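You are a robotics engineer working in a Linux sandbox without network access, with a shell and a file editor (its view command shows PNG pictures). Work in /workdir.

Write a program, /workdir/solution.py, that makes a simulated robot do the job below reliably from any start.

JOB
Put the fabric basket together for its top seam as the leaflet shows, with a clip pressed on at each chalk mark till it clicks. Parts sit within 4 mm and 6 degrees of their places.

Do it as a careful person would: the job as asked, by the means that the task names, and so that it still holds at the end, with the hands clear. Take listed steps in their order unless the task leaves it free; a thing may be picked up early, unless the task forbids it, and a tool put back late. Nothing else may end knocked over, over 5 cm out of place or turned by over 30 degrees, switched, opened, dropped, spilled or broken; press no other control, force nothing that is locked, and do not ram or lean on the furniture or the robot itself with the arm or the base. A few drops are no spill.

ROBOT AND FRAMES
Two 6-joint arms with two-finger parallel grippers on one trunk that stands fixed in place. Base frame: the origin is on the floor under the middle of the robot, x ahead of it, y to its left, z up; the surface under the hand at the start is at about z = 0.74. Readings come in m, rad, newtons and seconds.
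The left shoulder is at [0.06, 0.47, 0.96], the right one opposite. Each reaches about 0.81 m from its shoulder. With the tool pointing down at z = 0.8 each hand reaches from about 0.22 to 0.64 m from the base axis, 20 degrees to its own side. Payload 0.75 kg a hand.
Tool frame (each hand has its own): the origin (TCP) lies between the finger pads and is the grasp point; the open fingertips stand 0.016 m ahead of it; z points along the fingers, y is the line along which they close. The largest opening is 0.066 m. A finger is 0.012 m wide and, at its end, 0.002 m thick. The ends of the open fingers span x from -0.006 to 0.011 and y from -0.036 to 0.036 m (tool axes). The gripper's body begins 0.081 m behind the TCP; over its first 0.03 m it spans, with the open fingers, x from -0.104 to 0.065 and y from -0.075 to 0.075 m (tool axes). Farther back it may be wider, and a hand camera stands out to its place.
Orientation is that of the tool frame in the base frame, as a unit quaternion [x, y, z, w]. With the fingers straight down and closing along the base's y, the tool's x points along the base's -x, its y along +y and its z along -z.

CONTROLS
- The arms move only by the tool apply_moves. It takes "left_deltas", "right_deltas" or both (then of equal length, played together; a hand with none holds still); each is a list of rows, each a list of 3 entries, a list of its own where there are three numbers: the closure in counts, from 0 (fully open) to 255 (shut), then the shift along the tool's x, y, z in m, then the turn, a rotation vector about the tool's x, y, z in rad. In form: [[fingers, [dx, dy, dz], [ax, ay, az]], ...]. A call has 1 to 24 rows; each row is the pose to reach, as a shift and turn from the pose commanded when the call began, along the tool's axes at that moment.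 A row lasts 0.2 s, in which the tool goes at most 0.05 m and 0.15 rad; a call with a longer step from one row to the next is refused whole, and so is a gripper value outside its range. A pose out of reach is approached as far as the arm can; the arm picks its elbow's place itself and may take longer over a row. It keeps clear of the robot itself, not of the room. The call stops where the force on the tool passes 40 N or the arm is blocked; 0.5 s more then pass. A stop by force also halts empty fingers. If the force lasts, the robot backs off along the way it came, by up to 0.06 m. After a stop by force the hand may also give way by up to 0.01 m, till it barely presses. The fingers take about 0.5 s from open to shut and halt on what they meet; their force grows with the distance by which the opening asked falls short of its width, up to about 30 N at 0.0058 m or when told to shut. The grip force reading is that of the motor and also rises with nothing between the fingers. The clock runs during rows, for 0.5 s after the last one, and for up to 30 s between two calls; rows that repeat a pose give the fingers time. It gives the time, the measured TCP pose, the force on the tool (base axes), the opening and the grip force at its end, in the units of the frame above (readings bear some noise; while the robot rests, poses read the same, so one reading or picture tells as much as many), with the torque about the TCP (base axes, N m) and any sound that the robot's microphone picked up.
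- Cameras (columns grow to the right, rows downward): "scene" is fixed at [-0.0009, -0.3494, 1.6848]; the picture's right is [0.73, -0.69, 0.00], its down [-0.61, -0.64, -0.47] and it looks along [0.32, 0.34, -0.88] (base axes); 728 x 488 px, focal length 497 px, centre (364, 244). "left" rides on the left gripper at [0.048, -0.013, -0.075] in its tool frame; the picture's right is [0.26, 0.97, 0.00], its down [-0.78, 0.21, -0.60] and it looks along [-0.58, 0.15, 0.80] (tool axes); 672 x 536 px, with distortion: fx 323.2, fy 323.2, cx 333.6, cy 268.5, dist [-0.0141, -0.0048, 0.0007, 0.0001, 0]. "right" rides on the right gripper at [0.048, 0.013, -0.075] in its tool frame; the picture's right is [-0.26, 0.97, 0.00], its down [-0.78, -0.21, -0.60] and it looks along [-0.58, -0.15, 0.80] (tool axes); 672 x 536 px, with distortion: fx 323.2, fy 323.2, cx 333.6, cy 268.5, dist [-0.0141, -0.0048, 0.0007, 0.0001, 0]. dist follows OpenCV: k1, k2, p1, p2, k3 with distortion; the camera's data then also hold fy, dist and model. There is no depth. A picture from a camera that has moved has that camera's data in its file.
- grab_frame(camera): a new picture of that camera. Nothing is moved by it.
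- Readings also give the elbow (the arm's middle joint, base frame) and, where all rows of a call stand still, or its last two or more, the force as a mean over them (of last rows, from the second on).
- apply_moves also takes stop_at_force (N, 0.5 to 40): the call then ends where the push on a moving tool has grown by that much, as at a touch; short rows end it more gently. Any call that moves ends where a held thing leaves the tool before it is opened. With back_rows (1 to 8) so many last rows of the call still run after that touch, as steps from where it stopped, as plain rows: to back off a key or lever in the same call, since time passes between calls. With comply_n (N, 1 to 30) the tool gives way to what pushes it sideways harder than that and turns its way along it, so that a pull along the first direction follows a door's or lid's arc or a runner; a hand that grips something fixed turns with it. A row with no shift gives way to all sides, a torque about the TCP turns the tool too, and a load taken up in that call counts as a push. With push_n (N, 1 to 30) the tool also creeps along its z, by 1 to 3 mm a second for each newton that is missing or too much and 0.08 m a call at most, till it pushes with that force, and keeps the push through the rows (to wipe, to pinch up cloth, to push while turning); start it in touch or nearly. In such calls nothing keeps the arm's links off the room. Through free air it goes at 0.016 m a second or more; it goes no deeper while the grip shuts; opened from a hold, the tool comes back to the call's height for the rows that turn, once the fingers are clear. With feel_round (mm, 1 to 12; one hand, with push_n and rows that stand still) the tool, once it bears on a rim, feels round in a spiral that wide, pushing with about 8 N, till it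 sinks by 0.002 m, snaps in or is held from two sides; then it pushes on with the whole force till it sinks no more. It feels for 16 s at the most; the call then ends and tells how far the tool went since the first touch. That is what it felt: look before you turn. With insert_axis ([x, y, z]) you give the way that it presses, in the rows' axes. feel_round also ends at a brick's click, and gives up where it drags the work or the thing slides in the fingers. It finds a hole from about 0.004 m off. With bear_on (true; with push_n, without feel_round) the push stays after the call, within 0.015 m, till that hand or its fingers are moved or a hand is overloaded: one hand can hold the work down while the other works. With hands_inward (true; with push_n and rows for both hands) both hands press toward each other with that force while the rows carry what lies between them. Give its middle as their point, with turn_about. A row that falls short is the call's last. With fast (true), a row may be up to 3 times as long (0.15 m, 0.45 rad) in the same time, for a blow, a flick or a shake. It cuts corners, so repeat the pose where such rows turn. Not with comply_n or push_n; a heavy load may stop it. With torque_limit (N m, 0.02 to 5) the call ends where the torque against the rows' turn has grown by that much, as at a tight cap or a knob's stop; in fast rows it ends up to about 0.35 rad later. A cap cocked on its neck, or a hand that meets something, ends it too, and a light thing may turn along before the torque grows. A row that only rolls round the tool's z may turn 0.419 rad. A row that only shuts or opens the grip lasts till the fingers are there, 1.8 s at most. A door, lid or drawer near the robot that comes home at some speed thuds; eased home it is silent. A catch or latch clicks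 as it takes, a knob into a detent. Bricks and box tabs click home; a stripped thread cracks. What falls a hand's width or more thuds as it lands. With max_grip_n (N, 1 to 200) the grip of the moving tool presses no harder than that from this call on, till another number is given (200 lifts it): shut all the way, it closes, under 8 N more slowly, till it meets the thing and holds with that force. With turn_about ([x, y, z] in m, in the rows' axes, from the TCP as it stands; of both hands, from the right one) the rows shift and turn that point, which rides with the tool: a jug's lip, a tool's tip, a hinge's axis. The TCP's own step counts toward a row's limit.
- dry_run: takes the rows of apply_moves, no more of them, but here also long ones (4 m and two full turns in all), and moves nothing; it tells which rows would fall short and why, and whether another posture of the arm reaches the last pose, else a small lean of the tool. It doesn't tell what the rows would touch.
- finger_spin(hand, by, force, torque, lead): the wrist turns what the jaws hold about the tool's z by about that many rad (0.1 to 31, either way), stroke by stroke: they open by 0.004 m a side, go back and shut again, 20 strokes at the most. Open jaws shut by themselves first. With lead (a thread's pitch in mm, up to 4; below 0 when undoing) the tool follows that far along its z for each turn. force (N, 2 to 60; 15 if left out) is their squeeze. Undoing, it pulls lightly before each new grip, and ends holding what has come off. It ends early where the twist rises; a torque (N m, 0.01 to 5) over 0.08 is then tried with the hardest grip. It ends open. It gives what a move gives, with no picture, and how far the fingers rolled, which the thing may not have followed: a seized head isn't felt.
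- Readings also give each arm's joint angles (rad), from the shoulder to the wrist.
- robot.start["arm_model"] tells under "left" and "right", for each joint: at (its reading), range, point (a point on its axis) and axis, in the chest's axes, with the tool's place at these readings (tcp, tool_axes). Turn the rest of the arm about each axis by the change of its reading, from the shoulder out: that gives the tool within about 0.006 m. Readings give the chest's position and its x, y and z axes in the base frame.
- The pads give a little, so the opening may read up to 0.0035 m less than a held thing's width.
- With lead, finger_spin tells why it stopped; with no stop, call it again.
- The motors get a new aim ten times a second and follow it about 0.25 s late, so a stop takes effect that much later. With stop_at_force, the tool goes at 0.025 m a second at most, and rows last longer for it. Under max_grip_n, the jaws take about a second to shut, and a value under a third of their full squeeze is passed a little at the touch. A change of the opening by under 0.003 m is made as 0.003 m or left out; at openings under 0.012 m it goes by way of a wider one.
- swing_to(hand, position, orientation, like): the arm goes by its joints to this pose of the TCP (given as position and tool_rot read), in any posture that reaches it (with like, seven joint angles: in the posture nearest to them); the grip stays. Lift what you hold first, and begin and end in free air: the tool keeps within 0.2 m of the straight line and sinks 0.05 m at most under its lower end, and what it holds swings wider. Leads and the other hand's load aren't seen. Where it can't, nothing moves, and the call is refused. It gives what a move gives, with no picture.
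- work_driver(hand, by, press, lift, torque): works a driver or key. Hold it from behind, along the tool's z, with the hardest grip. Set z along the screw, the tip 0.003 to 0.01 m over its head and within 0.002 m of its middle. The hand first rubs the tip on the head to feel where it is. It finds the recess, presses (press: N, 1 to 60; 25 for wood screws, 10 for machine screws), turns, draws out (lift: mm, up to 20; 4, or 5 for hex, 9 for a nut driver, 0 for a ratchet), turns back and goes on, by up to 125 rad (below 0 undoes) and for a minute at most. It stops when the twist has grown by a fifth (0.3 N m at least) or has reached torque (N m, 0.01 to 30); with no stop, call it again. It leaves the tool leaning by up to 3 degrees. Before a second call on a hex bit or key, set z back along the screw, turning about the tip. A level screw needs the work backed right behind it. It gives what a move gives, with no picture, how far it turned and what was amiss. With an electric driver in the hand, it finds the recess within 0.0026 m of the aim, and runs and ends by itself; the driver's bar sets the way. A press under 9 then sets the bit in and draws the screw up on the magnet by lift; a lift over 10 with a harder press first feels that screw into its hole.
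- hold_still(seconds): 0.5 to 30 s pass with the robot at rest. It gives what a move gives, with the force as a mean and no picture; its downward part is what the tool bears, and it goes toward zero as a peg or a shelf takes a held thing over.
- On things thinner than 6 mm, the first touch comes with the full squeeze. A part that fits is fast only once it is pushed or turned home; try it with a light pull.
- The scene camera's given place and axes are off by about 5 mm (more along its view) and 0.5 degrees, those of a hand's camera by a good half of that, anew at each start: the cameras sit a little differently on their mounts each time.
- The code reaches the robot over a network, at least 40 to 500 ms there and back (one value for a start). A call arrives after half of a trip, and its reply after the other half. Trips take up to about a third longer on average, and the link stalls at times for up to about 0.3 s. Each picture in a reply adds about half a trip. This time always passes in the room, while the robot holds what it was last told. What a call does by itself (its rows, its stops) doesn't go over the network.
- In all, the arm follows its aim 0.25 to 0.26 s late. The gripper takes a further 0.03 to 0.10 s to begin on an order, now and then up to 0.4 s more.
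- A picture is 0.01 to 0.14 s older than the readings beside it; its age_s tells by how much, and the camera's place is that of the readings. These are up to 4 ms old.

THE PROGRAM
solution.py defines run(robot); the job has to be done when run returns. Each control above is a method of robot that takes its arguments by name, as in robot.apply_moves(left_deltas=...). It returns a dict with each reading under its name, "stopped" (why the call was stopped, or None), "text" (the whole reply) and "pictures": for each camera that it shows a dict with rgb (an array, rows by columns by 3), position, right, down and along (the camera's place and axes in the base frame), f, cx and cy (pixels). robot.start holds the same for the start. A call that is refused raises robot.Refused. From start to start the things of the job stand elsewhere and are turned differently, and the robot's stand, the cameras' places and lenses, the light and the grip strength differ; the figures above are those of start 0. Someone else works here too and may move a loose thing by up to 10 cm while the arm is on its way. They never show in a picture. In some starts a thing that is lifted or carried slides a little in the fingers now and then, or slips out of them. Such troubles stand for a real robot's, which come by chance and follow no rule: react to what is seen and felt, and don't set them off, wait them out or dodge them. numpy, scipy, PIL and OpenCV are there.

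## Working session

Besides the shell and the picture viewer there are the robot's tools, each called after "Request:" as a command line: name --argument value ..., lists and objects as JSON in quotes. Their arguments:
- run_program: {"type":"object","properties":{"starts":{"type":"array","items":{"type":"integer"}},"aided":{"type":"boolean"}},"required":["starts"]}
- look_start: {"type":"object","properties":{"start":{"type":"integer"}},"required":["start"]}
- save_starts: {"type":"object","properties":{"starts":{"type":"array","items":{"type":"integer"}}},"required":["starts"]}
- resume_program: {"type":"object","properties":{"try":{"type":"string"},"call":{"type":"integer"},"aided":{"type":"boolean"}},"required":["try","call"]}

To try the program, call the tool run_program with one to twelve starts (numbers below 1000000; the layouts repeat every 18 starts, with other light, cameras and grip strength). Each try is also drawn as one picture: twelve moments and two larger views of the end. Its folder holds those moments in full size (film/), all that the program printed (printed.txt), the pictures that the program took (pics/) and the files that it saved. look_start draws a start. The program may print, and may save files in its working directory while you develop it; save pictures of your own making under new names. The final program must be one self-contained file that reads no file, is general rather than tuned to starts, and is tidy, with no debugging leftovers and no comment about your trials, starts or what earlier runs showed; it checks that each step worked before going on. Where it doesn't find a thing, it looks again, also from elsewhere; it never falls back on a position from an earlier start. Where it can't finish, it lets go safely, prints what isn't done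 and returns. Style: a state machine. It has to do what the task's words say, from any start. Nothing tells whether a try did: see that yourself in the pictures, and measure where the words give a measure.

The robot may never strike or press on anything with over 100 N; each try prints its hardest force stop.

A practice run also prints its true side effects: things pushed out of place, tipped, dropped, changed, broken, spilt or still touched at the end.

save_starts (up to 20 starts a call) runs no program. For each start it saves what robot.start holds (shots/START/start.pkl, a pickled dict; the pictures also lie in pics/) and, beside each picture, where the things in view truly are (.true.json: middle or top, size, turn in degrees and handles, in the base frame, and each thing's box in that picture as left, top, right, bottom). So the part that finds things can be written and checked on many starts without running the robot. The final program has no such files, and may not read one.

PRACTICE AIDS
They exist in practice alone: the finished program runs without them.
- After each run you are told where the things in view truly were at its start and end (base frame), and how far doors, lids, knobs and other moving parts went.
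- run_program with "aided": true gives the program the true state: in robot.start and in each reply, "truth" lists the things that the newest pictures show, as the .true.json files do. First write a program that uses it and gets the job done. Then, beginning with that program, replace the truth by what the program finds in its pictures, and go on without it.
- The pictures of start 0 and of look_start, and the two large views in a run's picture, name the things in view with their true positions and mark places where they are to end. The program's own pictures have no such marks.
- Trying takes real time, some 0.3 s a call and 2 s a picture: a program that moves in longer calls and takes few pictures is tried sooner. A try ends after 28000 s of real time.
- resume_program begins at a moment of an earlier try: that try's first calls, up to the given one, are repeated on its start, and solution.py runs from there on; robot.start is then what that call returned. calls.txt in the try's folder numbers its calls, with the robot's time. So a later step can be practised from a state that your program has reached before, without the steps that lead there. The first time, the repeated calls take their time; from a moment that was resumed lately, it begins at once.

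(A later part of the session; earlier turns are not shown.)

Request:
run_program --starts '[3006,3025,3044,3063,3085,3104,3123,3142,3161,3181,3202,3221]' --aided true

```text
start 3006: the program ran to its end; ended at 1189 s after 587 calls; force stops 0; side effects: none; picture: runs/045_start3006/film.png
truly, at the start (base frame, m): basket shell middle [0.435, 0.065, 0.79], turned -92.0 degrees; striped lining middle [0.47, 0.367, 0.796], turned -99.0 degrees; base pad middle [0.321, 0.39, 0.765], turned -99.0 degrees; long stiffener middle [0.523, -0.148, 0.794], turned -90.0 degrees; short stiffener middle [0.522, -0.3, 0.777], turned -90.0 degrees; basket handle middle [0.419, -0.138, 0.8], turned -90.0 degrees; long stiffener middle [0.473, -0.148, 0.794], turned -90.0 degrees; short stiffener middle [0.472, -0.3, 0.777], turned -90.0 degrees; basket handle middle [0.419, -0.282, 0.8], turned -90.0 degrees; binding clip middle [0.325, 0.012, 0.749], turned -173.0 degrees; binding clip middle [0.335, -0.157, 0.764], turned 87.0 degrees; binding clip middle [0.359, -0.24, 0.769], turned -90.0 degrees; binding clip middle [0.367, -0.354, 0.764], turned 47.0 degrees; binding clip middle [0.245, -0.09, 0.756], turned -21.0 degrees; binding clip middle [0.25, -0.223, 0.756], turned 94.0 degrees; binding clip middle [0.279, -0.244, 0.764], turned -5.0 degrees
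truly, at the end (base frame, m): basket shell middle [0.453, -0.465, 0.79], turned -1.0 degrees; striped lining middle [0.453, -0.465, 0.792], turned -1.0 degrees; base pad middle [0.455, -0.463, 0.765], turned 179.0 degrees; long stiffener middle [0.453, -0.53, 0.79], turned 179.0 degrees; short stiffener middle [0.363, -0.463, 0.773], turned -91.0 degrees; basket handle middle [0.364, -0.463, 0.854], turned -91.0 degrees; long stiffener middle [0.455, -0.4, 0.79], turned -1.0 degrees; basket handle middle [0.544, -0.465, 0.854], turned -91.0 degrees; binding clip middle [0.517, -0.401, 0.838], turned 179.0 degrees; binding clip middle [0.433, -0.399, 0.838], turned 179.0 degrees; binding clip middle [0.473, -0.53, 0.838], turned 178.0 degrees; binding clip middle [0.389, -0.529, 0.838], turned -1.0 degrees; binding clip middle [0.475, -0.4, 0.838], turned -1.0 degrees; binding clip middle [0.391, -0.399, 0.838], turned 179.0 degrees; binding clip middle [0.515, -0.531, 0.838], turned -1.0 degrees; binding clip middle [0.431, -0.53, 0.838], turned 179.0 degrees
Setback in lower_sheet: it does not go in

start 3025: the program ran to its end; ended at 1441 s after 667 calls; force stops 1, the hardest at 40 N; side effects: none; picture: runs/045_start3025/film.png
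truly, at the start (base frame, m): basket shell middle [0.415, 0.081, 0.79], turned -77.0 degrees; striped lining middle [0.517, 0.458, 0.796], turned 120.0 degrees; base pad middle [0.334, 0.374, 0.765], turned -89.0 degrees; long stiffener middle [0.523, -0.148, 0.794], turned -90.0 degrees; short stiffener middle [0.522, -0.3, 0.777], turned -90.0 degrees; basket handle middle [0.419, -0.138, 0.8], turned -90.0 degrees; long stiffener middle [0.473, -0.148, 0.794], turned -90.0 degrees; short stiffener middle [0.472, -0.3, 0.777], turned -90.0 degrees; basket handle middle [0.419, -0.282, 0.8], turned -90.0 degrees; binding clip middle [0.391, -0.085, 0.764], turned 34.0 degrees; binding clip middle [0.359, -0.18, 0.769], turned -90.0 degrees; binding clip middle [0.359, -0.24, 0.769], turned -90.0 degrees; binding clip middle [0.386, -0.314, 0.764], turned 15.0 degrees; binding clip middle [0.338, -0.126, 0.764], turned -26.0 degrees; binding clip middle [0.317, -0.21, 0.764], turned -76.0 degrees; binding clip middle [0.299, -0.24, 0.769], turned -90.0 degrees
truly, at the end (base frame, m): basket shell middle [0.507, -0.465, 0.79], turned -2.0 degrees; striped lining middle [0.506, -0.465, 0.792], turned -2.0 degrees; base pad middle [0.507, -0.466, 0.765], turned -2.0 degrees; long stiffener middle [0.504, -0.53, 0.79], turned 178.0 degrees; basket handle middle [0.416, -0.462, 0.854], turned -92.0 degrees; long stiffener middle [0.508, -0.4, 0.79], turned -2.0 degrees; basket handle middle [0.595, -0.468, 0.854], turned -92.0 degrees; binding clip middle [0.53, -0.401, 0.838], turned -2.0 degrees; binding clip middle [0.568, -0.532, 0.838], turned 178.0 degrees; binding clip middle [0.484, -0.53, 0.838], turned 178.0 degrees; binding clip middle [0.442, -0.528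, 0.838], turned -2.0 degrees; binding clip middle [0.488, -0.4, 0.838], turned 178.0 degrees; binding clip middle [0.446, -0.398, 0.838], turned 178.0 degrees; binding clip middle [0.526, -0.531, 0.838], turned -2.0 degrees; binding clip middle [0.572, -0.402, 0.838], turned -2.0 degrees; basket parts board middle [0.41, 0.375, 0.744], turned -89.0 degrees
Setback in take_insert: the pad is no longer there
Setback in lower_sheet: it does not go in
Setback in take_clip: stopped in row 8 (right hand): the force on the tool passed its limit at 40 N (the readings are from after the stop); the commanded pose is now the measured one
Setback in take_clip: something is in the way

start 3044: the program ran to its end; ended at 1250 s after 597 calls; force stops 0; side effects: none; picture: runs/045_start3044/film.png
truly, at the start (base frame, m): basket shell middle [0.48, 0.038, 0.79], turned -73.0 degrees; striped lining middle [0.566, 0.418, 0.796], turned 138.0 degrees; base pad middle [0.379, 0.324, 0.765], turned -88.0 degrees; long stiffener middle [0.573, -0.198, 0.794], turned -90.0 degrees; short stiffener middle [0.572, -0.35, 0.777], turned -90.0 degrees; basket handle middle [0.469, -0.188, 0.8], turned -90.0 degrees; long stiffener middle [0.523, -0.198, 0.794], turned -90.0 degrees; short stiffener middle [0.522, -0.35, 0.777], turned -90.0 degrees; basket handle middle [0.469, -0.332, 0.8], turned -90.0 degrees; binding clip middle [0.38, -0.143, 0.764], turned -95.0 degrees; binding clip middle [0.409, -0.23, 0.769], turned -90.0 degrees; binding clip middle [0.409, -0.29, 0.769], turned -90.0 degrees; binding clip middle [0.375, -0.361, 0.764], turned 151.0 degrees; binding clip middle [0.322, -0.127, 0.764], turned 158.0 degrees; binding clip middle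 [0.319, -0.228, 0.764], turned -168.0 degrees; binding clip middle [0.292, -0.294, 0.749], turned -92.0 degrees
truly, at the end (base frame, m): basket shell middle [0.443, -0.518, 0.79], turned -1.0 degrees; striped lining middle [0.443, -0.517, 0.792], turned 179.0 degrees; base pad middle [0.442, -0.518, 0.765], turned -1.0 degrees; long stiffener middle [0.443, -0.582, 0.79], turned 179.0 degrees; basket handle middle [0.354, -0.516, 0.854], turned -91.0 degrees; long stiffener middle [0.445, -0.452, 0.79], turned -1.0 degrees; basket handle middle [0.534, -0.518, 0.854], turned -91.0 degrees; binding clip middle [0.465, -0.453, 0.838], turned 178.0 degrees; binding clip middle [0.381, -0.451, 0.838], turned -1.0 degrees; binding clip middle [0.463, -0.583, 0.838], turned -1.0 degrees; binding clip middle [0.507, -0.454, 0.838], turned -2.0 degrees; binding clip middle [0.423, -0.452, 0.838], turned -2.0 degrees; binding clip middle [0.505, -0.584, 0.838], turned 179.0 degrees; binding clip middle [0.379, -0.581, 0.838], turned 179.0 degrees; basket parts board middle [0.455, 0.326, 0.744], turned -88.0 degrees; basket parts board middle [0.453, -0.26, 0.756], turned -90.0 degrees
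Setback in lower_sheet: the short stiffener has missed its gap

start 3063: the program ran to its end; ended at 1305 s after 618 calls; force stops 0; side effects: none; picture: runs/045_start3063/film.png
truly, at the start (base frame, m): basket shell middle [0.44, 0.083, 0.79], turned -84.0 degrees; striped lining middle [0.49, 0.365, 0.796], turned -94.0 degrees; base pad middle [0.301, 0.312, 0.765], turned -103.0 degrees; long stiffener middle [0.523, -0.148, 0.794], turned -90.0 degrees; short stiffener middle [0.522, -0.3, 0.777], turned -90.0 degrees; basket handle middle [0.419, -0.138, 0.8], turned -90.0 degrees; long stiffener middle [0.473, -0.148, 0.794], turned -90.0 degrees; short stiffener middle [0.472, -0.3, 0.777], turned -90.0 degrees; basket handle middle [0.419, -0.282, 0.8], turned -90.0 degrees; binding clip middle [0.433, -0.039, 0.747], turned -86.0 degrees; binding clip middle [0.376, -0.163, 0.764], turned 92.0 degrees; binding clip middle [0.359, -0.24, 0.769], turned -90.0 degrees; binding clip middle [0.393, -0.305, 0.764], turned -20.0 degrees; binding clip middle [0.296, -0.015, 0.747], turned 164.0 degrees; binding clip middle [0.325, -0.196, 0.764], turned 14.0 degrees; binding clip middle [0.279, -0.213, 0.764], turned -127.0 degrees
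truly, at the end (base frame, m): basket shell middle [0.456, -0.467, 0.79], turned -1.0 degrees; striped lining middle [0.456, -0.467, 0.792], turned -1.0 degrees; base pad middle [0.456, -0.468, 0.765], turned 178.0 degrees; long stiffener middle [0.455, -0.532, 0.79], turned 179.0 degrees; short stiffener middle [0.366, -0.467, 0.773], turned -91.0 degrees; basket handle middle [0.364, -0.465, 0.854], turned -91.0 degrees; long stiffener middle [0.457, -0.402, 0.79], turned -1.0 degrees; short stiffener middle [0.546, -0.468, 0.773], turned -91.0 degrees; basket handle middle [0.545, -0.468, 0.854], turned -91.0 degrees; binding clip middle [0.478, -0.402, 0.838], turned 179.0 degrees; binding clip middle [0.436, -0.402, 0.838], turned -1.0 degrees; binding clip middle [0.475, -0.533, 0.838], turned 178.0 degrees; binding clip middle [0.391, -0.531, 0.838], turned 178.0 degrees; binding clip middle [0.52, -0.403, 0.838], turned -2.0 degrees; binding clip middle [0.517, -0.533, 0.838], turned 179.0 degrees; binding clip middle [0.394, -0.401, 0.838], turned -1.0 degrees

start 3085: the program ran to its end; ended at 1123 s after 558 calls; force stops 0; side effects: none; picture: runs/045_start3085/film.png
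truly, at the start (base frame, m): basket shell middle [0.428, 0.07, 0.79], turned -85.0 degrees; striped lining middle [0.475, 0.358, 0.796], turned -97.0 degrees; base pad middle [0.326, 0.375, 0.765], turned -97.0 degrees; long stiffener middle [0.523, -0.148, 0.794], turned -90.0 degrees; short stiffener middle [0.522, -0.3, 0.777], turned -90.0 degrees; basket handle middle [0.419, -0.138, 0.8], turned -90.0 degrees; long stiffener middle [0.473, -0.148, 0.794], turned -90.0 degrees; short stiffener middle [0.472, -0.3, 0.777], turned -90.0 degrees; basket handle middle [0.419, -0.282, 0.8], turned -90.0 degrees; binding clip middle [0.359, -0.12, 0.769], turned -90.0 degrees; binding clip middle [0.338, -0.159, 0.764], turned -159.0 degrees; binding clip middle [0.359, -0.24, 0.769], turned -90.0 degrees; binding clip middle [0.327, -0.346, 0.764], turned -47.0 degrees; binding clip middle [0.299, -0.12, 0.769], turned -90.0 degrees; binding clip middle [0.277, -0.205, 0.764], turned 118.0 degrees; binding clip middle [0.299, -0.24, 0.769], turned -90.0 degrees
truly, at the end (base frame, m): basket shell middle [0.482, -0.47, 0.79], turned 179.0 degrees; striped lining middle [0.482, -0.469, 0.792], turned -1.0 degrees; base pad middle [0.483, -0.468, 0.765], turned 179.0 degrees; long stiffener middle [0.481, -0.534, 0.79], turned 179.0 degrees; short stiffener middle [0.392, -0.468, 0.773], turned -91.0 degrees; basket handle middle [0.391, -0.466, 0.854], turned -91.0 degrees; long stiffener middle [0.484, -0.404, 0.79], turned -1.0 degrees; basket handle middle [0.571, -0.47, 0.854], turned -91.0 degrees; binding clip middle [0.505, -0.405, 0.838], turned 179.0 degrees; binding clip middle [0.463, -0.404, 0.838], turned -2.0 degrees; binding clip middle [0.502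, -0.535, 0.838], turned -1.0 degrees; binding clip middle [0.46, -0.534, 0.838], turned 178.0 degrees; binding clip middle [0.547, -0.406, 0.838], turned -2.0 degrees; binding clip middle [0.421, -0.403, 0.838], turned -1.0 degrees; binding clip middle [0.544, -0.536, 0.838], turned 179.0 degrees; binding clip middle [0.418, -0.533, 0.838], turned -2.0 degrees

start 3104: the program ran to its end; ended at 1259 s after 600 calls; force stops 0; side effects: none; picture: runs/045_start3104/film.png
truly, at the start (base frame, m): basket shell middle [0.435, 0.094, 0.79], turned -72.0 degrees; striped lining middle [0.519, 0.454, 0.796], turned 77.0 degrees; base pad middle [0.331, 0.37, 0.765], turned -90.0 degrees; long stiffener middle [0.521, -0.148, 0.794], turned -90.0 degrees; short stiffener middle [0.522, -0.3, 0.777], turned -90.0 degrees; basket handle middle [0.419, -0.138, 0.8], turned -90.0 degrees; long stiffener middle [0.471, -0.148, 0.794], turned -90.0 degrees; short stiffener middle [0.472, -0.3, 0.777], turned -90.0 degrees; basket handle middle [0.419, -0.282, 0.8], turned -90.0 degrees; binding clip middle [0.379, -0.068, 0.764], turned 139.0 degrees; binding clip middle [0.343, -0.174, 0.764], turned 75.0 degrees; binding clip middle [0.359, -0.24, 0.769], turned -90.0 degrees; binding clip middle [0.393, -0.342, 0.764], turned 18.0 degrees; binding clip middle [0.248, -0.077, 0.756], turned -175.0 degrees; binding clip middle [0.282, -0.139, 0.764], turned -35.0 degrees; binding clip middle [0.282, -0.3, 0.764], turned -69.0 degrees
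truly, at the end (base frame, m): basket shell middle [0.482, -0.467, 0.79], turned -1.0 degrees; striped lining middle [0.482, -0.467, 0.792], turned 179.0 degrees; base pad middle [0.482, -0.466, 0.765], turned 179.0 degrees; long stiffener middle [0.48, -0.532, 0.79], turned 179.0 degrees; basket handle middle [0.393, -0.465, 0.854], turned -91.0 degrees; long stiffener middle [0.484, -0.402, 0.79], turned -1.0 degrees; basket handle middle [0.573, -0.468, 0.854], turned -91.0 degrees; binding clip middle [0.505, -0.403, 0.838], turned -1.0 degrees; binding clip middle [0.421, -0.401, 0.838], turned 179.0 degrees; binding clip middle [0.502, -0.533, 0.838], turned -1.0 degrees; binding clip middle [0.418, -0.531, 0.838], turned -1.0 degrees; binding clip middle [0.547, -0.404, 0.838], turned 178.0 degrees; binding clip middle [0.463, -0.402, 0.838], turned -2.0 degrees; binding clip middle [0.544, -0.534, 0.838], turned 179.0 degrees; binding clip middle [0.46, -0.532, 0.838], turned 178.0 degrees; basket parts board middle [0.407, 0.37, 0.744], turned -90.0 degrees

start 3123: the program ran to its end; ended at 1086 s after 542 calls; force stops 0; side effects: none; picture: runs/045_start3123/film.png
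truly, at the start (base frame, m): basket shell middle [0.463, 0.027, 0.79], turned -116.0 degrees; striped lining middle [0.518, 0.317, 0.796], turned -95.0 degrees; base pad middle [0.369, 0.329, 0.765], turned -95.0 degrees; long stiffener middle [0.573, -0.198, 0.794], turned -90.0 degrees; short stiffener middle [0.572, -0.35, 0.777], turned -90.0 degrees; basket handle middle [0.469, -0.188, 0.8], turned -90.0 degrees; long stiffener middle [0.523, -0.198, 0.794], turned -90.0 degrees; short stiffener middle [0.522, -0.35, 0.777], turned -90.0 degrees; basket handle middle [0.469, -0.332, 0.8], turned -90.0 degrees; binding clip middle [0.443, -0.162, 0.764], turned 172.0 degrees; binding clip middle [0.39, -0.253, 0.764], turned -162.0 degrees; binding clip middle [0.409, -0.29, 0.769], turned -90.0 degrees; binding clip middle [0.394, -0.359, 0.764], turned -43.0 degrees; binding clip middle [0.291, -0.162, 0.756], turned -22.0 degrees; binding clip middle [0.299, -0.273, 0.756], turned 156.0 degrees; binding clip middle [0.368, -0.319, 0.764], turned -168.0 degrees
truly, at the end (base frame, m): basket shell middle [0.442, -0.518, 0.79], turned 179.0 degrees; striped lining middle [0.442, -0.518, 0.792], turned 179.0 degrees; base pad middle [0.441, -0.518, 0.765], turned -1.0 degrees; long stiffener middle [0.441, -0.583, 0.79], turned 179.0 degrees; short stiffener middle [0.352, -0.517, 0.773], turned -91.0 degrees; basket handle middle [0.35, -0.516, 0.854], turned -91.0 degrees; long stiffener middle [0.443, -0.453, 0.79], turned -1.0 degrees; basket handle middle [0.533, -0.519, 0.854], turned -91.0 degrees; binding clip middle [0.464, -0.454, 0.838], turned -1.0 degrees; binding clip middle [0.38, -0.452, 0.838], turned -1.0 degrees; binding clip middle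 [0.503, -0.585, 0.838], turned 180.0 degrees; binding clip middle [0.419, -0.583, 0.838], turned -1.0 degrees; binding clip middle [0.506, -0.455, 0.838], turned 178.0 degrees; binding clip middle [0.422, -0.453, 0.838], turned -1.0 degrees; binding clip middle [0.461, -0.584, 0.838], turned 179.0 degrees; binding clip middle [0.377, -0.582, 0.838], turned -1.0 degrees

start 3142: the program ran to its end; ended at 1297 s after 561 calls; force stops 0; side effects: none; picture: runs/045_start3142/film.png
truly, at the start (base frame, m): basket shell middle [0.45, 0.068, 0.79], turned -91.0 degrees; striped lining middle [0.532, 0.357, 0.796], turned -90.0 degrees; base pad middle [0.382, 0.355, 0.765], turned -90.0 degrees; long stiffener middle [0.573, -0.148, 0.794], turned -90.0 degrees; short stiffener middle [0.572, -0.3, 0.777], turned -90.0 degrees; basket handle middle [0.469, -0.138, 0.8], turned -90.0 degrees; long stiffener middle [0.523, -0.148, 0.794], turned -90.0 degrees; short stiffener middle [0.522, -0.3, 0.777], turned -90.0 degrees; basket handle middle [0.469, -0.282, 0.8], turned -90.0 degrees; binding clip middle [0.443, -0.105, 0.764], turned -166.0 degrees; binding clip middle [0.433, -0.154, 0.764], turned 112.0 degrees; binding clip middle [0.409, -0.24, 0.769], turned -90.0 degrees; binding clip middle [0.395, -0.345, 0.764], turned 13.0 degrees; binding clip middle [0.344, -0.072, 0.764], turned 3.0 degrees; binding clip middle [0.285, -0.149, 0.756], turned 101.0 degrees; binding clip middle [0.291, -0.276, 0.756], turned -72.0 degrees
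truly, at the end (base frame, m): basket shell middle [0.452, -0.471, 0.79], turned 178.0 degrees; striped lining middle [0.452, -0.471, 0.792], turned 178.0 degrees; base pad middle [0.45, -0.472, 0.765], turned -2.0 degrees; long stiffener middle [0.45, -0.536, 0.79], turned -2.0 degrees; short stiffener middle [0.362, -0.469, 0.773], turned -92.0 degrees; basket handle middle [0.361, -0.467, 0.854], turned -92.0 degrees; long stiffener middle [0.453, -0.406, 0.79], turned 178.0 degrees; basket handle middle [0.543, -0.473, 0.854], turned -92.0 degrees; binding clip middle [0.475, -0.407, 0.838], turned -1.0 degrees; binding clip middle [0.391, -0.404, 0.838], turned -2.0 degrees; binding clip middle [0.471, -0.537, 0.838], turned 178.0 degrees; binding clip middle [0.387, -0.534, 0.838], turned -2.0 degrees; binding clip middle [0.517, -0.409, 0.838], turned -2.0 degrees; binding clip middle [0.433, -0.406, 0.838], turned -1.0 degrees; binding clip middle [0.513, -0.539, 0.838], turned -2.0 degrees; binding clip middle [0.429, -0.536, 0.838], turned -2.0 degrees

start 3161: the program ran to its end; ended at 1204 s after 544 calls; force stops 0; side effects: none; picture: runs/045_start3161/film.png
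truly, at the start (base frame, m): basket shell middle [0.435, 0.081, 0.79], turned -88.0 degrees; striped lining middle [0.471, 0.411, 0.796], turned -95.0 degrees; base pad middle [0.319, 0.368, 0.765], turned -90.0 degrees; long stiffener middle [0.523, -0.148, 0.794], turned -90.0 degrees; short stiffener middle [0.522, -0.3, 0.777], turned -90.0 degrees; basket handle middle [0.419, -0.138, 0.8], turned -90.0 degrees; long stiffener middle [0.473, -0.148, 0.794], turned -90.0 degrees; short stiffener middle [0.472, -0.3, 0.777], turned -90.0 degrees; basket handle middle [0.419, -0.282, 0.8], turned -90.0 degrees; binding clip middle [0.393, -0.052, 0.756], turned -82.0 degrees; binding clip middle [0.334, -0.207, 0.764], turned 109.0 degrees; binding clip middle [0.359, -0.24, 0.769], turned -90.0 degrees; binding clip middle [0.314, -0.275, 0.764], turned -136.0 degrees; binding clip middle [0.268, -0.043, 0.756], turned 0.0 degrees; binding clip middle [0.283, -0.175, 0.764], turned 117.0 degrees; binding clip middle [0.278, -0.237, 0.764], turned 10.0 degrees
truly, at the end (base frame, m): basket shell middle [0.458, -0.465, 0.79], turned 1.0 degrees; striped lining middle [0.458, -0.465, 0.792], turned 1.0 degrees; base pad middle [0.457, -0.463, 0.765], turned 1.0 degrees; long stiffener middle [0.458, -0.53, 0.79], turned -179.0 degrees; basket handle middle [0.367, -0.465, 0.854], turned -89.0 degrees; long stiffener middle [0.457, -0.399, 0.79], turned 1.0 degrees; basket handle middle [0.549, -0.462, 0.854], turned -89.0 degrees; binding clip middle [0.478, -0.399, 0.838], turned -179.0 degrees; binding clip middle [0.394, -0.4, 0.838], turned -179.0 degrees; binding clip middle [0.396, -0.531, 0.838], turned -179.0 degrees; binding clip middle [0.438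, -0.53, 0.838], turned -180.0 degrees; binding clip middle [0.52, -0.398, 0.838], turned 0.0 degrees; binding clip middle [0.436, -0.4, 0.838], turned -179.0 degrees; binding clip middle [0.522, -0.529, 0.838], turned 1.0 degrees; binding clip middle [0.48, -0.529, 0.838], turned 1.0 degrees; basket parts board middle [0.395, 0.368, 0.744], turned -90.0 degrees
Setback in check_insert: the pad sat too high
Setback in check_insert: the pad sat too high

start 3181: the program ran to its end; ended at 392 s after 159 calls; force stops 0; side effects: none; picture: runs/045_start3181/film.png
truly, at the start (base frame, m): basket shell middle [0.445, 0.053, 0.79], turned -98.0 degrees; striped lining middle [0.557, 0.411, 0.796], turned 9.0 degrees; base pad middle [0.373, 0.385, 0.765], turned -96.0 degrees; long stiffener middle [0.573, -0.198, 0.794], turned -90.0 degrees; short stiffener middle [0.572, -0.35, 0.777], turned -90.0 degrees; basket handle middle [0.469, -0.188, 0.8], turned -90.0 degrees; long stiffener middle [0.523, -0.198, 0.794], turned -90.0 degrees; short stiffener middle [0.522, -0.35, 0.777], turned -90.0 degrees; basket handle middle [0.469, -0.332, 0.8], turned -90.0 degrees; binding clip middle [0.372, -0.136, 0.764], turned 142.0 degrees; binding clip middle [0.436, -0.202, 0.764], turned -77.0 degrees; binding clip middle [0.409, -0.29, 0.769], turned -90.0 degrees; binding clip middle [0.349, -0.443, 0.747], turned -76.0 degrees; binding clip middle [0.328, -0.127, 0.764], turned -141.0 degrees; binding clip middle [0.325, -0.242, 0.764], turned 32.0 degrees; binding clip middle [0.288, -0.312, 0.749], turned -86.0 degrees
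truly, at the end (base frame, m): basket shell middle [0.584, 0.394, 0.79], turned -76.0 degrees; striped lining middle [0.585, 0.394, 0.792], turned -76.0 degrees; base pad middle [0.586, 0.393, 0.765], turned 104.0 degrees; long stiffener middle [0.665, 0.115, 0.741], turned -112.0 degrees; short stiffener middle [0.575, 0.067, 0.776], turned -146.0 degrees; basket handle middle [0.527, 0.158, 0.797], turned -147.0 degrees; long stiffener middle [0.592, 0.149, 0.791], turned -140.0 degrees; short stiffener middle [0.47, 0.057, 0.777], turned -146.0 degrees; basket handle middle [0.429, 0.092, 0.8], turned -146.0 degrees; binding clip middle [0.573, 0.233, 0.747], turned 161.0 degrees; binding clip middle [0.56, 0.253, 0.756], turned -61.0 degrees; binding clip middle [0.568, 0.283, 0.747], turned -37.0 degrees; binding clip middle [0.288, -0.312, 0.749], turned -86.0 degrees; binding clip middle [0.277, -0.359, 0.756], turned 117.0 degrees; basket parts board middle [0.524, 0.627, 0.744], turned -76.0 degrees
Setback in take_basket: there is no place to look from
Setback in take_basket: there is no place to look from
Setback in take_basket: there is no place to look from
Setback in take_basket: there is no place to look from
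Setback in take_basket: there is no place to look from
Setback in take_basket: there is no place to look from
Setback in take_basket: there is no place to look from
Setback in take_basket: there is no place to look from
Setback in take_basket: there is no place to look from
Not done: long stiffener, long stiffener, short stiffener, short stiffener, handle, handle, clip, clip, clip, clip, clip, clip, clip, clip

start 3202: the program ran to its end; ended at 1477 s after 650 calls; force stops 0; side effects: none; picture: runs/045_start3202/film.png
truly, at the start (base frame, m): basket shell middle [0.485, 0.013, 0.79], turned -77.0 degrees; striped lining middle [0.531, 0.32, 0.796], turned -90.0 degrees; base pad middle [0.366, 0.41, 0.765], turned -67.0 degrees; long stiffener middle [0.573, -0.198, 0.794], turned -90.0 degrees; short stiffener middle [0.572, -0.35, 0.777], turned -90.0 degrees; basket handle middle [0.469, -0.188, 0.8], turned -90.0 degrees; long stiffener middle [0.523, -0.198, 0.794], turned -90.0 degrees; short stiffener middle [0.522, -0.35, 0.777], turned -90.0 degrees; basket handle middle [0.469, -0.332, 0.8], turned -90.0 degrees; binding clip middle [0.431, -0.179, 0.764], turned 59.0 degrees; binding clip middle [0.379, -0.242, 0.764], turned 93.0 degrees; binding clip middle [0.409, -0.29, 0.769], turned -90.0 degrees; binding clip middle [0.409, -0.35, 0.769], turned -90.0 degrees; binding clip middle [0.304, -0.037, 0.749], turned -170.0 degrees; binding clip middle [0.324, -0.259, 0.764], turned 151.0 degrees; binding clip middle [0.316, -0.326, 0.764], turned 172.0 degrees
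truly, at the end (base frame, m): basket shell middle [0.447, -0.514, 0.79], turned -2.0 degrees; striped lining middle [0.447, -0.514, 0.792], turned -2.0 degrees; base pad middle [0.446, -0.513, 0.765], turned 179.0 degrees; long stiffener middle [0.446, -0.579, 0.79], turned 178.0 degrees; basket handle middle [0.356, -0.51, 0.854], turned -92.0 degrees; long stiffener middle [0.45, -0.449, 0.79], turned -2.0 degrees; basket handle middle [0.536, -0.516, 0.854], turned -92.0 degrees; binding clip middle [0.47, -0.449, 0.838], turned 179.0 degrees; binding clip middle [0.386, -0.447, 0.838], turned 178.0 degrees; binding clip middle [0.466, -0.58, 0.838], turned 178.0 degrees; binding clip middle [0.512, -0.451, 0.838], turned 178.0 degrees; binding clip middle [0.428, -0.448, 0.838], turned -2.0 degrees; binding clip middle [0.508, -0.581, 0.838], turned 178.0 degrees; binding clip middle [0.424, -0.578, 0.838], turned 178.0 degrees; basket parts board middle [0.457, 0.32, 0.744], turned -90.0 degrees; basket parts board middle [0.454, -0.26, 0.756], turned -90.0 degrees

start 3221: the program ran to its end; ended at 1206 s after 609 calls; force stops 0; side effects: none; picture: runs/045_start3221/film.png
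truly, at the start (base frame, m): basket shell middle [0.485, 0.047, 0.79], turned -86.0 degrees; striped lining middle [0.562, 0.321, 0.796], turned -86.0 degrees; base pad middle [0.381, 0.315, 0.765], turned -88.0 degrees; long stiffener middle [0.573, -0.198, 0.794], turned -90.0 degrees; short stiffener middle [0.572, -0.35, 0.777], turned -90.0 degrees; basket handle middle [0.469, -0.188, 0.8], turned -90.0 degrees; long stiffener middle [0.523, -0.198, 0.794], turned -90.0 degrees; short stiffener middle [0.522, -0.35, 0.777], turned -90.0 degrees; basket handle middle [0.469, -0.332, 0.8], turned -90.0 degrees; binding clip middle [0.423, -0.09, 0.756], turned -5.0 degrees; binding clip middle [0.409, -0.23, 0.769], turned -90.0 degrees; binding clip middle [0.409, -0.29, 0.769], turned -90.0 degrees; binding clip middle [0.409, -0.35, 0.769], turned -90.0 degrees; binding clip middle [0.332, -0.121, 0.764], turned -142.0 degrees; binding clip middle [0.39, -0.161, 0.764], turned 41.0 degrees; binding clip middle [0.286, -0.263, 0.747], turned 120.0 degrees
truly, at the end (base frame, m): basket shell middle [0.443, -0.516, 0.79], turned -1.0 degrees; striped lining middle [0.442, -0.516, 0.792], turned -1.0 degrees; base pad middle [0.442, -0.516, 0.765], turned -1.0 degrees; long stiffener middle [0.442, -0.581, 0.79], turned 179.0 degrees; basket handle middle [0.352, -0.512, 0.854], turned -91.0 degrees; long stiffener middle [0.444, -0.451, 0.79], turned -2.0 degrees; basket handle middle [0.534, -0.517, 0.854], turned -91.0 degrees; binding clip middle [0.507, -0.452, 0.838], turned -2.0 degrees; binding clip middle [0.381, -0.449, 0.838], turned -2.0 degrees; binding clip middle [0.42, -0.58, 0.838], turned -2.0 degrees; binding clip middle [0.378,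 -0.579, 0.838], turned 178.0 degrees; binding clip middle [0.465, -0.451, 0.838], turned 178.0 degrees; binding clip middle [0.423, -0.45, 0.838], turned -2.0 degrees; binding clip middle [0.504, -0.582, 0.838], turned -2.0 degrees; binding clip middle [0.462, -0.581, 0.838], turned -2.0 degrees; basket parts board middle [0.457, 0.318, 0.744], turned -88.0 degrees
Setback in take_clip: there is no room to take this clip
```

View /workdir/runs/045_start3181/film.png

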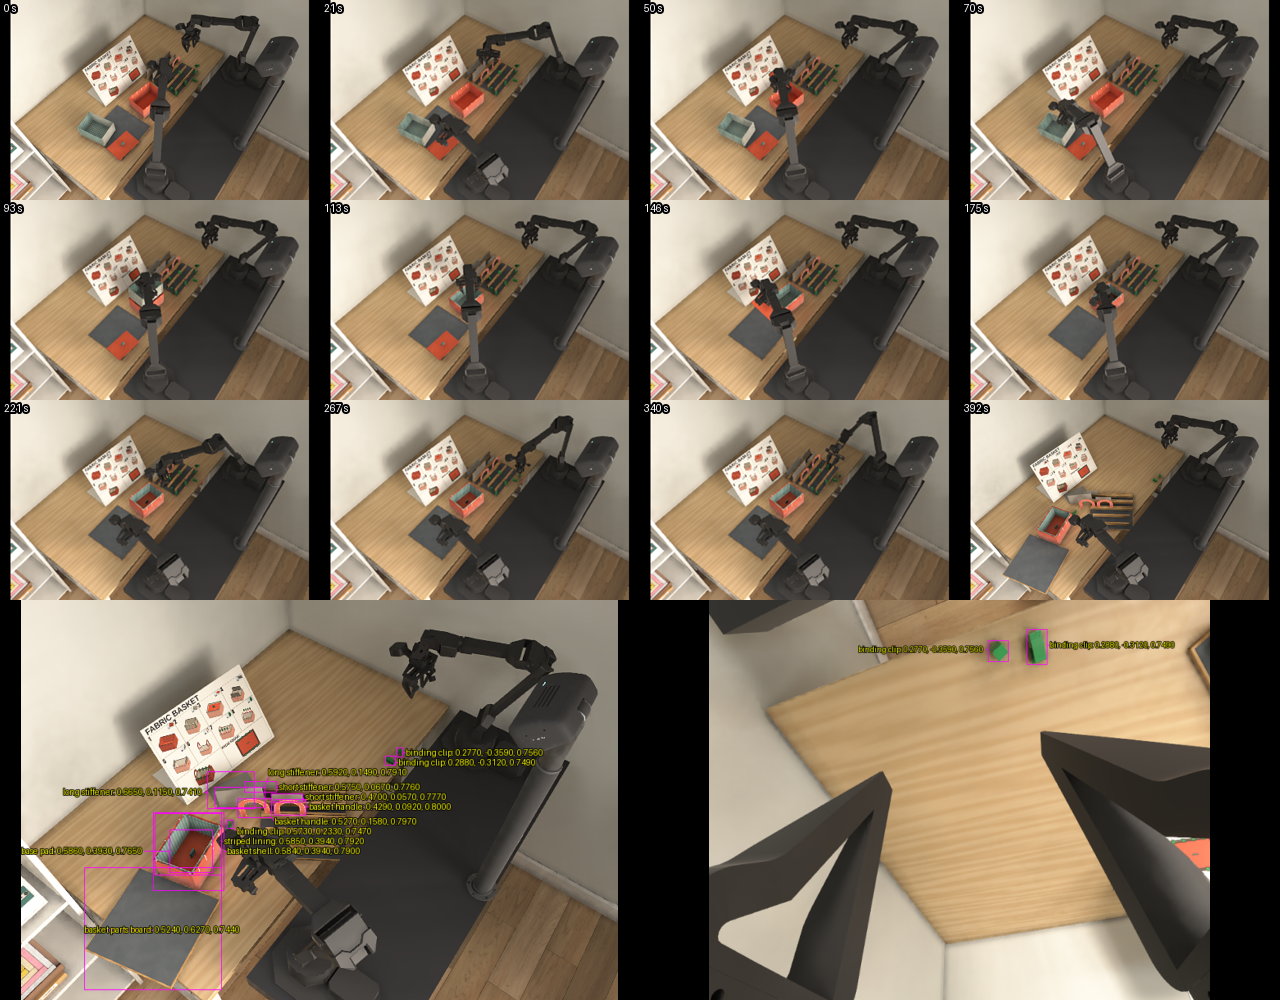

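```bash
cd /workdir; cat dev/l.sh dev/c.sh; W=170 dev/l.sh 045_start3181 0 160 'stroke\|mount' | tail -120
```

```text
#!/bin/bash
# l.sh RUN A B [grep -v pattern]
awk -v a=$2 -v b=$3 '{n=substr($1,2)+0} n>=a && n<=b' /workdir/runs/$1/log.txt | grep -v "${4:-stroke}" | sed 's/  */ /g; s/\[ /[/g' | cut -c1-${W:-150}
#!/bin/bash
# c.sh RUN : clip story
grep -E "^\[[0-9]+\]   (clip|grip|rest) |SETBACK|snap$" /workdir/runs/$1/log.txt | grep -v "##" | awk '{gsub(/[][]/," "); $1=$1; if($2=="clip"){s=""; for(i=3;i<=NF;i++){if($i=="lean")break; s=s" "($i ~ /^[-0-9.]+$/? sprintf("%.0f",$i):$i)}; printf "\n%s%s", $1,s} else if($2=="grip") printf " | grip %s/%s", $(NF-1),$NF; else if($2=="rest") printf " | rest %.0f %.0f %.0f yaw %s sl %s",$3,$4,$5,$7,$NF; else if($2=="press") printf " | SNAP %s",$3; else printf " | %s", substr($0,index($0,"in ")+3,50)}'; echo
[26] locate lining 1 0.89 155 [562.17 415.82 747.53] yaw 10.3 lean [0.11 0.3 ]
[29] before 0.93 164 [-0.11 1.36 0.19] rot [0.02 0.13 0.24]
[32] grasp [-54.3 -62.3 88. ] rot [0. 180. 0.] [-0.35 -0.66 -1.43] rot [0. 0.21 -0.44] 0.002
[33] STATE put_insert t=77
[35] in hand 0.92 82 [0.36 -0.96 0.76] rot [-0.12 -0.21 -0.2 ]
[35] mouth 0.86 68 [-2.33 -0.66 0.84] rot [0.05 -0.02 0.08]
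[39] in hand 0.93 83 [-0.06 -0.06 -0. ] rot [0.06 0. -0.02]
[39] mouth 0.97 62 [0.33 0.76 0.02] rot [0.01 -0.01 0.06]
[39] miss [0.04 1.71 110.2 ] rot [0.31 0.1 -0.15] [1.71 -0.27 110.2 ]
[39] TRUE basket shell [0.445, 0.053, 0.79] -98.0 0 [0.74, 0.84]
[39] TRUE striped lining [0.447, 0.053, 0.897] -98.0 1 [0.848, 0.946]
[39] TRUE base pad [0.373, 0.385, 0.765] -96.0 0 [0.748, 0.782]
[42] in hand 0.93 84 [-0.03 -0. -0.02] rot [0.06 -0. -0.01]
[42] mouth 0.97 62 [-0.1 0.19 -0.21] rot [-0.01 0.01 -0. ]
[42] miss [0.33 0.62 109.75] rot [0.28 -0.13 -0.24] [0.57 -0.39 109.75]
[42] TRUE basket shell [0.445, 0.053, 0.79] -98.0 0 [0.74, 0.84]
[42] TRUE striped lining [0.445, 0.053, 0.897] -98.0 0 [0.848, 0.945]
[42] TRUE base pad [0.373, 0.385, 0.765] -96.0 0 [0.748, 0.782]
[42] STATE lower_lining t=95
[43] sink [0.56 -0.35 0.01] [-0.41 -4.41 -4.42] [1. -0.9 1.4]
[44] sink [0.4 0.25 0.28] [-0.33 -1.38 -5.42] [-0.4 -0.4 2.4]
[46] sink [1. -0.1 1.15] [-2.47 -2.06 -3.56] [1.3 -1.3 2.7]
[49] STATE check_insert t=110
[51] locate shell 0 0.75 221 [453.3 58.4 739.97] yaw 82.6 lean [0.2 -0.14]
[51] check 0.97 83 [-0.28 0.07 -0.67] rot [0.02 0.27 -0.15]
[51] TRUE basket shell [0.445, 0.053, 0.79] -98.0 0 [0.74, 0.84]
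[51] TRUE striped lining [0.445, 0.053, 0.792] -98.0 0 [0.744, 0.84]
[51] TRUE base pad [0.373, 0.385, 0.765] -96.0 0 [0.748, 0.782]
[51] STATE take_insert t=113
[53] locate pad 0 1.00 168 [378.42 389.48 751.15] yaw 84.6 lean [-0.28 0.29]
[56] before 0.99 121 [-0.59 0.23 1.78] rot [0.27 0.35 0.11]
[59] grasp [0. 0. 30.] rot [-179.32 0. -15.69] [-1.08 0.38 -1.1 ] rot [0. 0.04 0.06] 0.0048
[60] STATE put_insert t=140
[63] in hand 0.98 40 [0.46 0.67 0.28] rot [0.77 0.39 0.18]
[67] basket 0.98 43 [0.14 0.15 -0.14] rot [-0.01 0.17 -0.02]
[67] miss [0.67 0.29 109.17] rot [-0.25 0.13 0.18] [0.22 -0.37 109.17]
[67] TRUE basket shell [0.445, 0.053, 0.79] -98.0 0 [0.74, 0.84]
[67] TRUE striped lining [0.445, 0.053, 0.792] -98.0 0 [0.744, 0.84]
[67] TRUE base pad [0.445, 0.052, 0.862] 82.0 1 [0.844, 0.88]
[67] STATE lower_pad t=159
[68] sink [0.94 1.03 -0.57] [-0.04 1.56 1.4 ] [2.8 -1.8 3.3]
[69] sink [-0.02 1.07 0.59] [3.82 -0.44 -1.55] [-8.2 8.6 0.8]
[70] in hand 0.98 43 [0.27 -0.59 -2.14] rot [-0.56 0.02 0.09]
[71] sink [-0.49 -0.72 1.17] [-4.1 2.11 -0.08] [1.4 0.8 3.3]
[74] STATE check_insert t=181
[76] locate shell 0 0.56 183 [451.02 59.29 740.21] yaw 82.5 lean [0.39 -0.09]
[76] check 0.99 134 [-1.92 -1.76 1.56] rot [-0.56 0.08 -0.03]
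[76] TRUE basket shell [0.444, 0.054, 0.79] -98.0 0 [0.74, 0.84]
[76] TRUE striped lining [0.444, 0.053, 0.792] -98.0 0 [0.744, 0.84]
[76] TRUE base pad [0.444, 0.052, 0.765] 82.0 0 [0.748, 0.782]
[76] STATE find_clips t=186
[79] locate rack 0 0.76 233 [448.06 -241.42 740.1 ] yaw 2.3 lean [0.19 0.33]
[81] spots [[293.0, -305.0], [316.0, -225.0], [315.0, -354.0], [345.0, -430.0], [403.0, -264.0]]
[83] spots [[293.0, -305.0], [316.0, -225.0], [315.0, -354.0], [345.0, -430.0], [403.0, -264.0], [316.0, -111.0], [361.0, -119.0], [428.0, -184.0]]
[85] spots [[293.0, -305.0], [316.0, -225.0], [315.0, -354.0], [345.0, -430.0], [403.0, -264.0], [316.0, -111.0], [361.0, -119.0], [428.0, -184.0]]
[87] spots [[293.0, -305.0], [316.0, -225.0], [315.0, -354.0], [345.0, -430.0], [403.0, -264.0], [316.0, -111.0], [361.0, -119.0], [428.0, -184.0]]
[89] spots [[293.0, -305.0], [316.0, -225.0], [315.0, -354.0], [345.0, -430.0], [403.0, -264.0], [316.0, -111.0], [361.0, -119.0], [428.0, -184.0]]
[91] spots [[293.0, -305.0], [316.0, -225.0], [315.0, -354.0], [345.0, -430.0], [403.0, -264.0], [316.0, -111.0], [361.0, -119.0], [428.0, -184.0]]
[93] spots [[293.0, -305.0], [316.0, -225.0], [315.0, -354.0], [345.0, -430.0], [403.0, -264.0], [316.0, -111.0], [361.0, -119.0], [428.0, -184.0]]
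[95] spots [[293.0, -305.0], [316.0, -225.0], [315.0, -354.0], [345.0, -430.0], [403.0, -264.0], [316.0, -111.0], [361.0, -119.0], [428.0, -184.0]]
[97] spots [[293.0, -305.0], [316.0, -225.0], [315.0, -354.0], [345.0, -430.0], [403.0, -264.0], [316.0, -111.0], [361.0, -119.0], [428.0, -184.0]]
[97] STATE choose_bench t=228
[97] bench [450. -503.42 740. ] yaw 0.0 lean [0. 0.] [[345.46 -429.85 761. ]
 [314.62 -354.19 761. ]]
[97] STATE take_clip t=228
[102] match [('upright', 17, 8, 0.91), ('upright', 21, 8, 0.9), ('upright', 9, 8, 0.87), ('upright', 108, 8, 0.77), ('on its head', 107, 8, 0.76), ('upright', 36, 8, 0.8)
[102] clip upright [313.15 -357.37 748. ] yaw 16.5 lean [0. 0.] 0.91 [1.02 -0.68 0. ]
[102] grip [-0. 3. 39.] rot [127.28 -127.28 -0. ] 0 0
[106] pinpoint 0.99 [-0.23 1.1 -2.56]
[106] before [313.54 -354.37 746.85] yaw 16.5 lean [0. 0.] 0.90
[108] grasp [-0. 3. 39.] rot [127.28 -127.28 -0. ] [1.14 -1.52 -1.86] rot [0.25 0.12 -0.32] 0.0127
[109] STATE press_clip t=256
[109] STATE rest_clip t=256
[109] rest [272.2 -348.53 740.1 ] yaw -60.0 lean [0. 0.] 0
[112] down [-0.31 1.46 -0.39] [1.5 1.3 2.8]
[114] STATE choose_bench t=267
[114] bench [450. -503.42 740. ] yaw 0.0 lean [0. 0.] [[345.46 -429.85 761. ]]
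[114] STATE take_clip t=267
[120] match [('on its side', -120, 0, 0.92), ('on a leg', 149, 0, 0.78), ('on its side', -126, 0, 0.87), ('on a leg', -26, 0, 0.8), ('on its side', -114, 0, 0.84), ('on a
[120] clip on its side [344.24 -431.06 740. ] yaw -120.0 lean [0. -0.] 0.92 [-8.72 0.29 0. ]
[120] grip [-8.8 0. 25.3] rot [-0. 130. 0.] 40 50
[126] pinpoint 0.78 [-0.01 -0.06 -2.27]
[126] before [341.24 -431.58 739.19] yaw -120.0 lean [-0. -0.] 0.85
[128] grasp [-8.8 0. 25.3] rot [-0. 130. 0.] [-0.64 0.06 -1.31] rot [0.07 -0.41 0.11] 0.0154
[129] STATE press_clip t=305
[129] STATE rest_clip t=305
[129] rest [374.11 -344.46 748.1 ] yaw 90.0 lean [0. 0.] 50
[135] down [0.94 0.33 0.25] [-3.8 1.1 4.2]
[137] STATE choose_bench t=333
[137] bench [450. -503.42 740. ] yaw 0.0 lean [0. 0.] []
[137] STATE take_basket t=333
[140] locate shell 0 0.87 92 [504.7 284.07 738.89] yaw 97.2 lean [0.29 0.98]
[142] locate shell 1 0.56 102 [551.79 417.64 736.34] yaw 105.9 lean [-0.07 1.03]
[144] locate shell 2 0.61 101 [547.76 420.58 736.95] yaw 106.0 lean [-0.49 0.94]
[144] SETBACK in take_basket: there is no place to look from
[144] STATE recover t=353
[147] STATE take_basket t=359
[148] SETBACK in take_basket: there is no place to look from
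[148] STATE recover t=365
[150] STATE take_basket t=368
[151] SETBACK in take_basket: there is no place to look from
[151] STATE recover t=374
[153] STATE take_basket t=378
[154] SETBACK in take_basket: there is no place to look from
[154] STATE recover t=380
[154] STATE take_basket t=380
[154] SETBACK in take_basket: there is no place to look from
[154] STATE recover t=380
[154] STATE take_basket t=380
[154] SETBACK in take_basket: there is no place to look from
[154] STATE recover t=380
[154] STATE take_basket t=380
[154] SETBACK in take_basket: there is no place to look from
[154] STATE recover t=380
[154] STATE take_basket t=380
[154] SETBACK in take_basket: there is no place to look from
[154] STATE recover t=380
[154] STATE take_basket t=380
[154] SETBACK in take_basket: there is no place to look from
[154] STATE recover t=380
```

```bash
cd /workdir && awk '$1+0>=130 && $1+0<=146' runs/045_start3181/calls.txt | cut -c1-220; ls runs/045_start3181/film runs/045_start3181/d01[34]* runs/045_start3181/c01[234]*; ls runs/045_start3181 | grep -v "^[cd]0"; cat dev/xlib.py | head -80
```

```text
130 311.7 s apply_moves
131 317.3 s apply_moves
132 318.9 s apply_moves
133 321.2 s apply_moves
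134 323.6 s apply_moves
135 325.2 s apply_moves
136 331.2 s apply_moves
137 333.3 s apply_moves
138 339.6 s apply_moves
139 345.1 s apply_moves
140 345.5 s grab_frame
141 348.6 s apply_moves
142 348.9 s grab_frame
143 353.0 s apply_moves
144 353.3 s grab_frame
145 356.3 s apply_moves
146 357.5 s apply_moves
runs/045_start3181/c0129_press_clip.ck
runs/045_start3181/c0129_rest_clip.ck
runs/045_start3181/c0137_choose_bench.ck
runs/045_start3181/c0137_take_basket.ck
runs/045_start3181/c0144_recover.ck
runs/045_start3181/c0147_take_basket.ck
runs/045_start3181/c0148_recover.ck
runs/045_start3181/d0140_shell.jpg
runs/045_start3181/d0140_shell.pkl
runs/045_start3181/d0142_shell.jpg
runs/045_start3181/d0142_shell.pkl
runs/045_start3181/d0144_shell.jpg
runs/045_start3181/d0144_shell.pkl

runs/045_start3181/film:
00_0s.png
01_21s.png
02_50s.png
03_70s.png
04_93s.png
05_113s.png
06_146s.png
07_175s.png
08_221s.png
09_267s.png
10_340s.png
11_392s.png
calls.txt
film
film.png
log.txt
moves.pkl
pics
printed.txt
solution.py


import pickle, time
np.set_printoptions(precision=2, suppress=True, linewidth=200)
def pp(T): return f"{T.p*1000} yaw {np.degrees(T.yaw):.1f} lean {np.degrees(T.R[:2,2])}"
def pv(T): return f"{T.p*1000} rot {np.degrees(turn_of(T.R))}"
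class Counting:
    def __init__(s, robot, n=0): s.r, s.n, s.start, s.Refused, s.last = robot, n, robot.start, robot.Refused, robot.start
    def __getattr__(s, k):
        f = getattr(s.r, k)
        def g(**a):
            s.n += 1; r = f(**a); s.last = r if 'time_s' in r else s.last
            if 'truth' in r and r.get('pictures'): DEV['truth'] = r['truth']
            if r.get('stopped') or r.get('heard'): log('   ##', r.get('stopped'), r.get('heard'))
            return r
        return g
DEV = {'robot': None, 'truth': [], 'n': 0, 'log': None}
def log(*a):
    if DEV['log'] is None: DEV['log'] = open('log.txt', 'w')
    print(f"[{DEV['robot'].n if DEV['robot'] else 0}]", *a, file=DEV['log'], flush=True)
def draw(shot, fits, name, k=1.5):
    im = cv2.resize(np.clip(shot.rgb[:, :, ::-1], 0, 255).astype(np.uint8), None, fx=k, fy=k, interpolation=cv2.INTER_CUBIC)
    for f in fits:
        if not hasattr(f, 'debug'): continue
        for a, g in zip(f.debug[0], f.debug[2]):
            cv2.circle(im, tuple(((a + 0.5) * k * 16 - 8).astype(int).tolist()), 16, (0, 255, 0) if g else (255, 0, 255), -1, cv2.LINE_AA, 4)
    n = DEV['robot'].n if DEV['robot'] else 0
    cv2.imwrite(f'd{n:04d}_{name}.jpg', im)
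    d = dict(shot.__dict__, camera=(shot.camera.p, shot.camera.R), read=None, maps={}, rgb=cv2.imencode('.png', np.clip(shot.rgb, 0, 255).astype(np.uint8))[1], free=cv2.imencode('.png', shot.free.astype(np.uint8))[1])
    d = {k: v for k, v in d.items() if not isinstance(v, Pose)}
    pickle.dump((d, [(f.pose.p, f.pose.R) for f in fits]), open(f'd{n:04d}_{name}.pkl', 'wb'))
def tell(*names):
    for t in DEV['truth']:
        if any(n in t['name'] for n in names): log('   TRUE', t['name'], t['centre'], t['yaw'], t['tilt'], t['foot_top_z'])
def true_clip(pose):
    c=[t for t in DEV['truth'] if 'clip' in t['name']]
    if not c: return ''
    t=min(c,key=lambda t:np.linalg.norm(t['centre']-pose([0,0,0.0165]))); return f"true {t['tilt']} {np.round((t['centre']-pose([0,0,0.0165]))*1000)}"
def freeze(x):
    if isinstance(x, Scene) and DEV.get('in_scene'): return ('@s',)
    for k, v in globals().items():
        if v is x and k.isupper() and not isinstance(x, (int, float, str, bool, type(None), tuple, np.ndarray)): return ('@g', k)
    if isinstance(x, Counting): return ('@r',)
    if isinstance(x, Shot): return None
    if type(x) is list and x and isinstance(x[0], np.ndarray) and x[0].ndim == 3: return ('@l', [None] * 7)
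    if type(x) is dict: return ('@d', [(freeze(k), freeze(v)) for k, v in x.items()])
    if type(x) in (list, tuple): return ('@l' if type(x) is list else '@t', [freeze(v) for v in x])
    if type(x).__name__ in globals() and hasattr(x, '__dict__') and type(x).__module__ == Pose.__module__: return ('@o', type(x).__name__, {k: freeze(v) for k, v in x.__dict__.items() if k not in ('reply', 'debug')})
    return x
def thaw(x):
    if type(x) is not tuple: return x
    if x[0] == '@g': return globals()[x[1]]
    if x[0] == '@r': return DEV['robot']
    if x[0] == '@s': return None
    if x[0] == '@d': return {thaw(k): thaw(v) for k, v in x[1]}
    if x[0] in ('@l', '@t'): return (list if x[0] == '@l' else tuple)(thaw(v) for v in x[1])
    o = object.__new__(globals()[x[1]]); o.__dict__.update({k: thaw(v) for k, v in x[2].items()}); return o
def checkpoint(job, state):
    log('STATE', state, f"t={DEV['robot'].last.get('time_s',0):.0f}")
    pickle.dump(DEV.get('moves'), open('moves.pkl', 'wb'))
    DEV['in_scene'] = True; sc = freeze({k: v for k, v in job.scene.__dict__.items() if k != 'arms'})
    pickle.dump(((freeze(job), sc), state), open(f"c{DEV['robot'].n:04d}_{state}.ck", 'wb'))
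RESUME = None
def dev_job(robot):
    if not RESUME:
        DEV['robot'] = Counting(robot); return Job(DEV['robot']), 'survey'
    DEV['robot'] = Counting(robot, RESUME[1]); j, state = pickle.loads(RESUME[0]); job = thaw(j[0])
    job.scene = object.__new__(Scene); job.scene.__dict__.update(thaw(j[1])); job.scene.arms = [job.left, job.right]; job.left.scene = job.right.scene = job.scene; job.place = job.scene.place
    for a in (job.left, job.right): a.heard=''; a.take(robot.start); a.__dict__.setdefault('glimpses', [None] * 7)
    job.__dict__.setdefault('tried', [])
    return job, RESUME[2] or state
```

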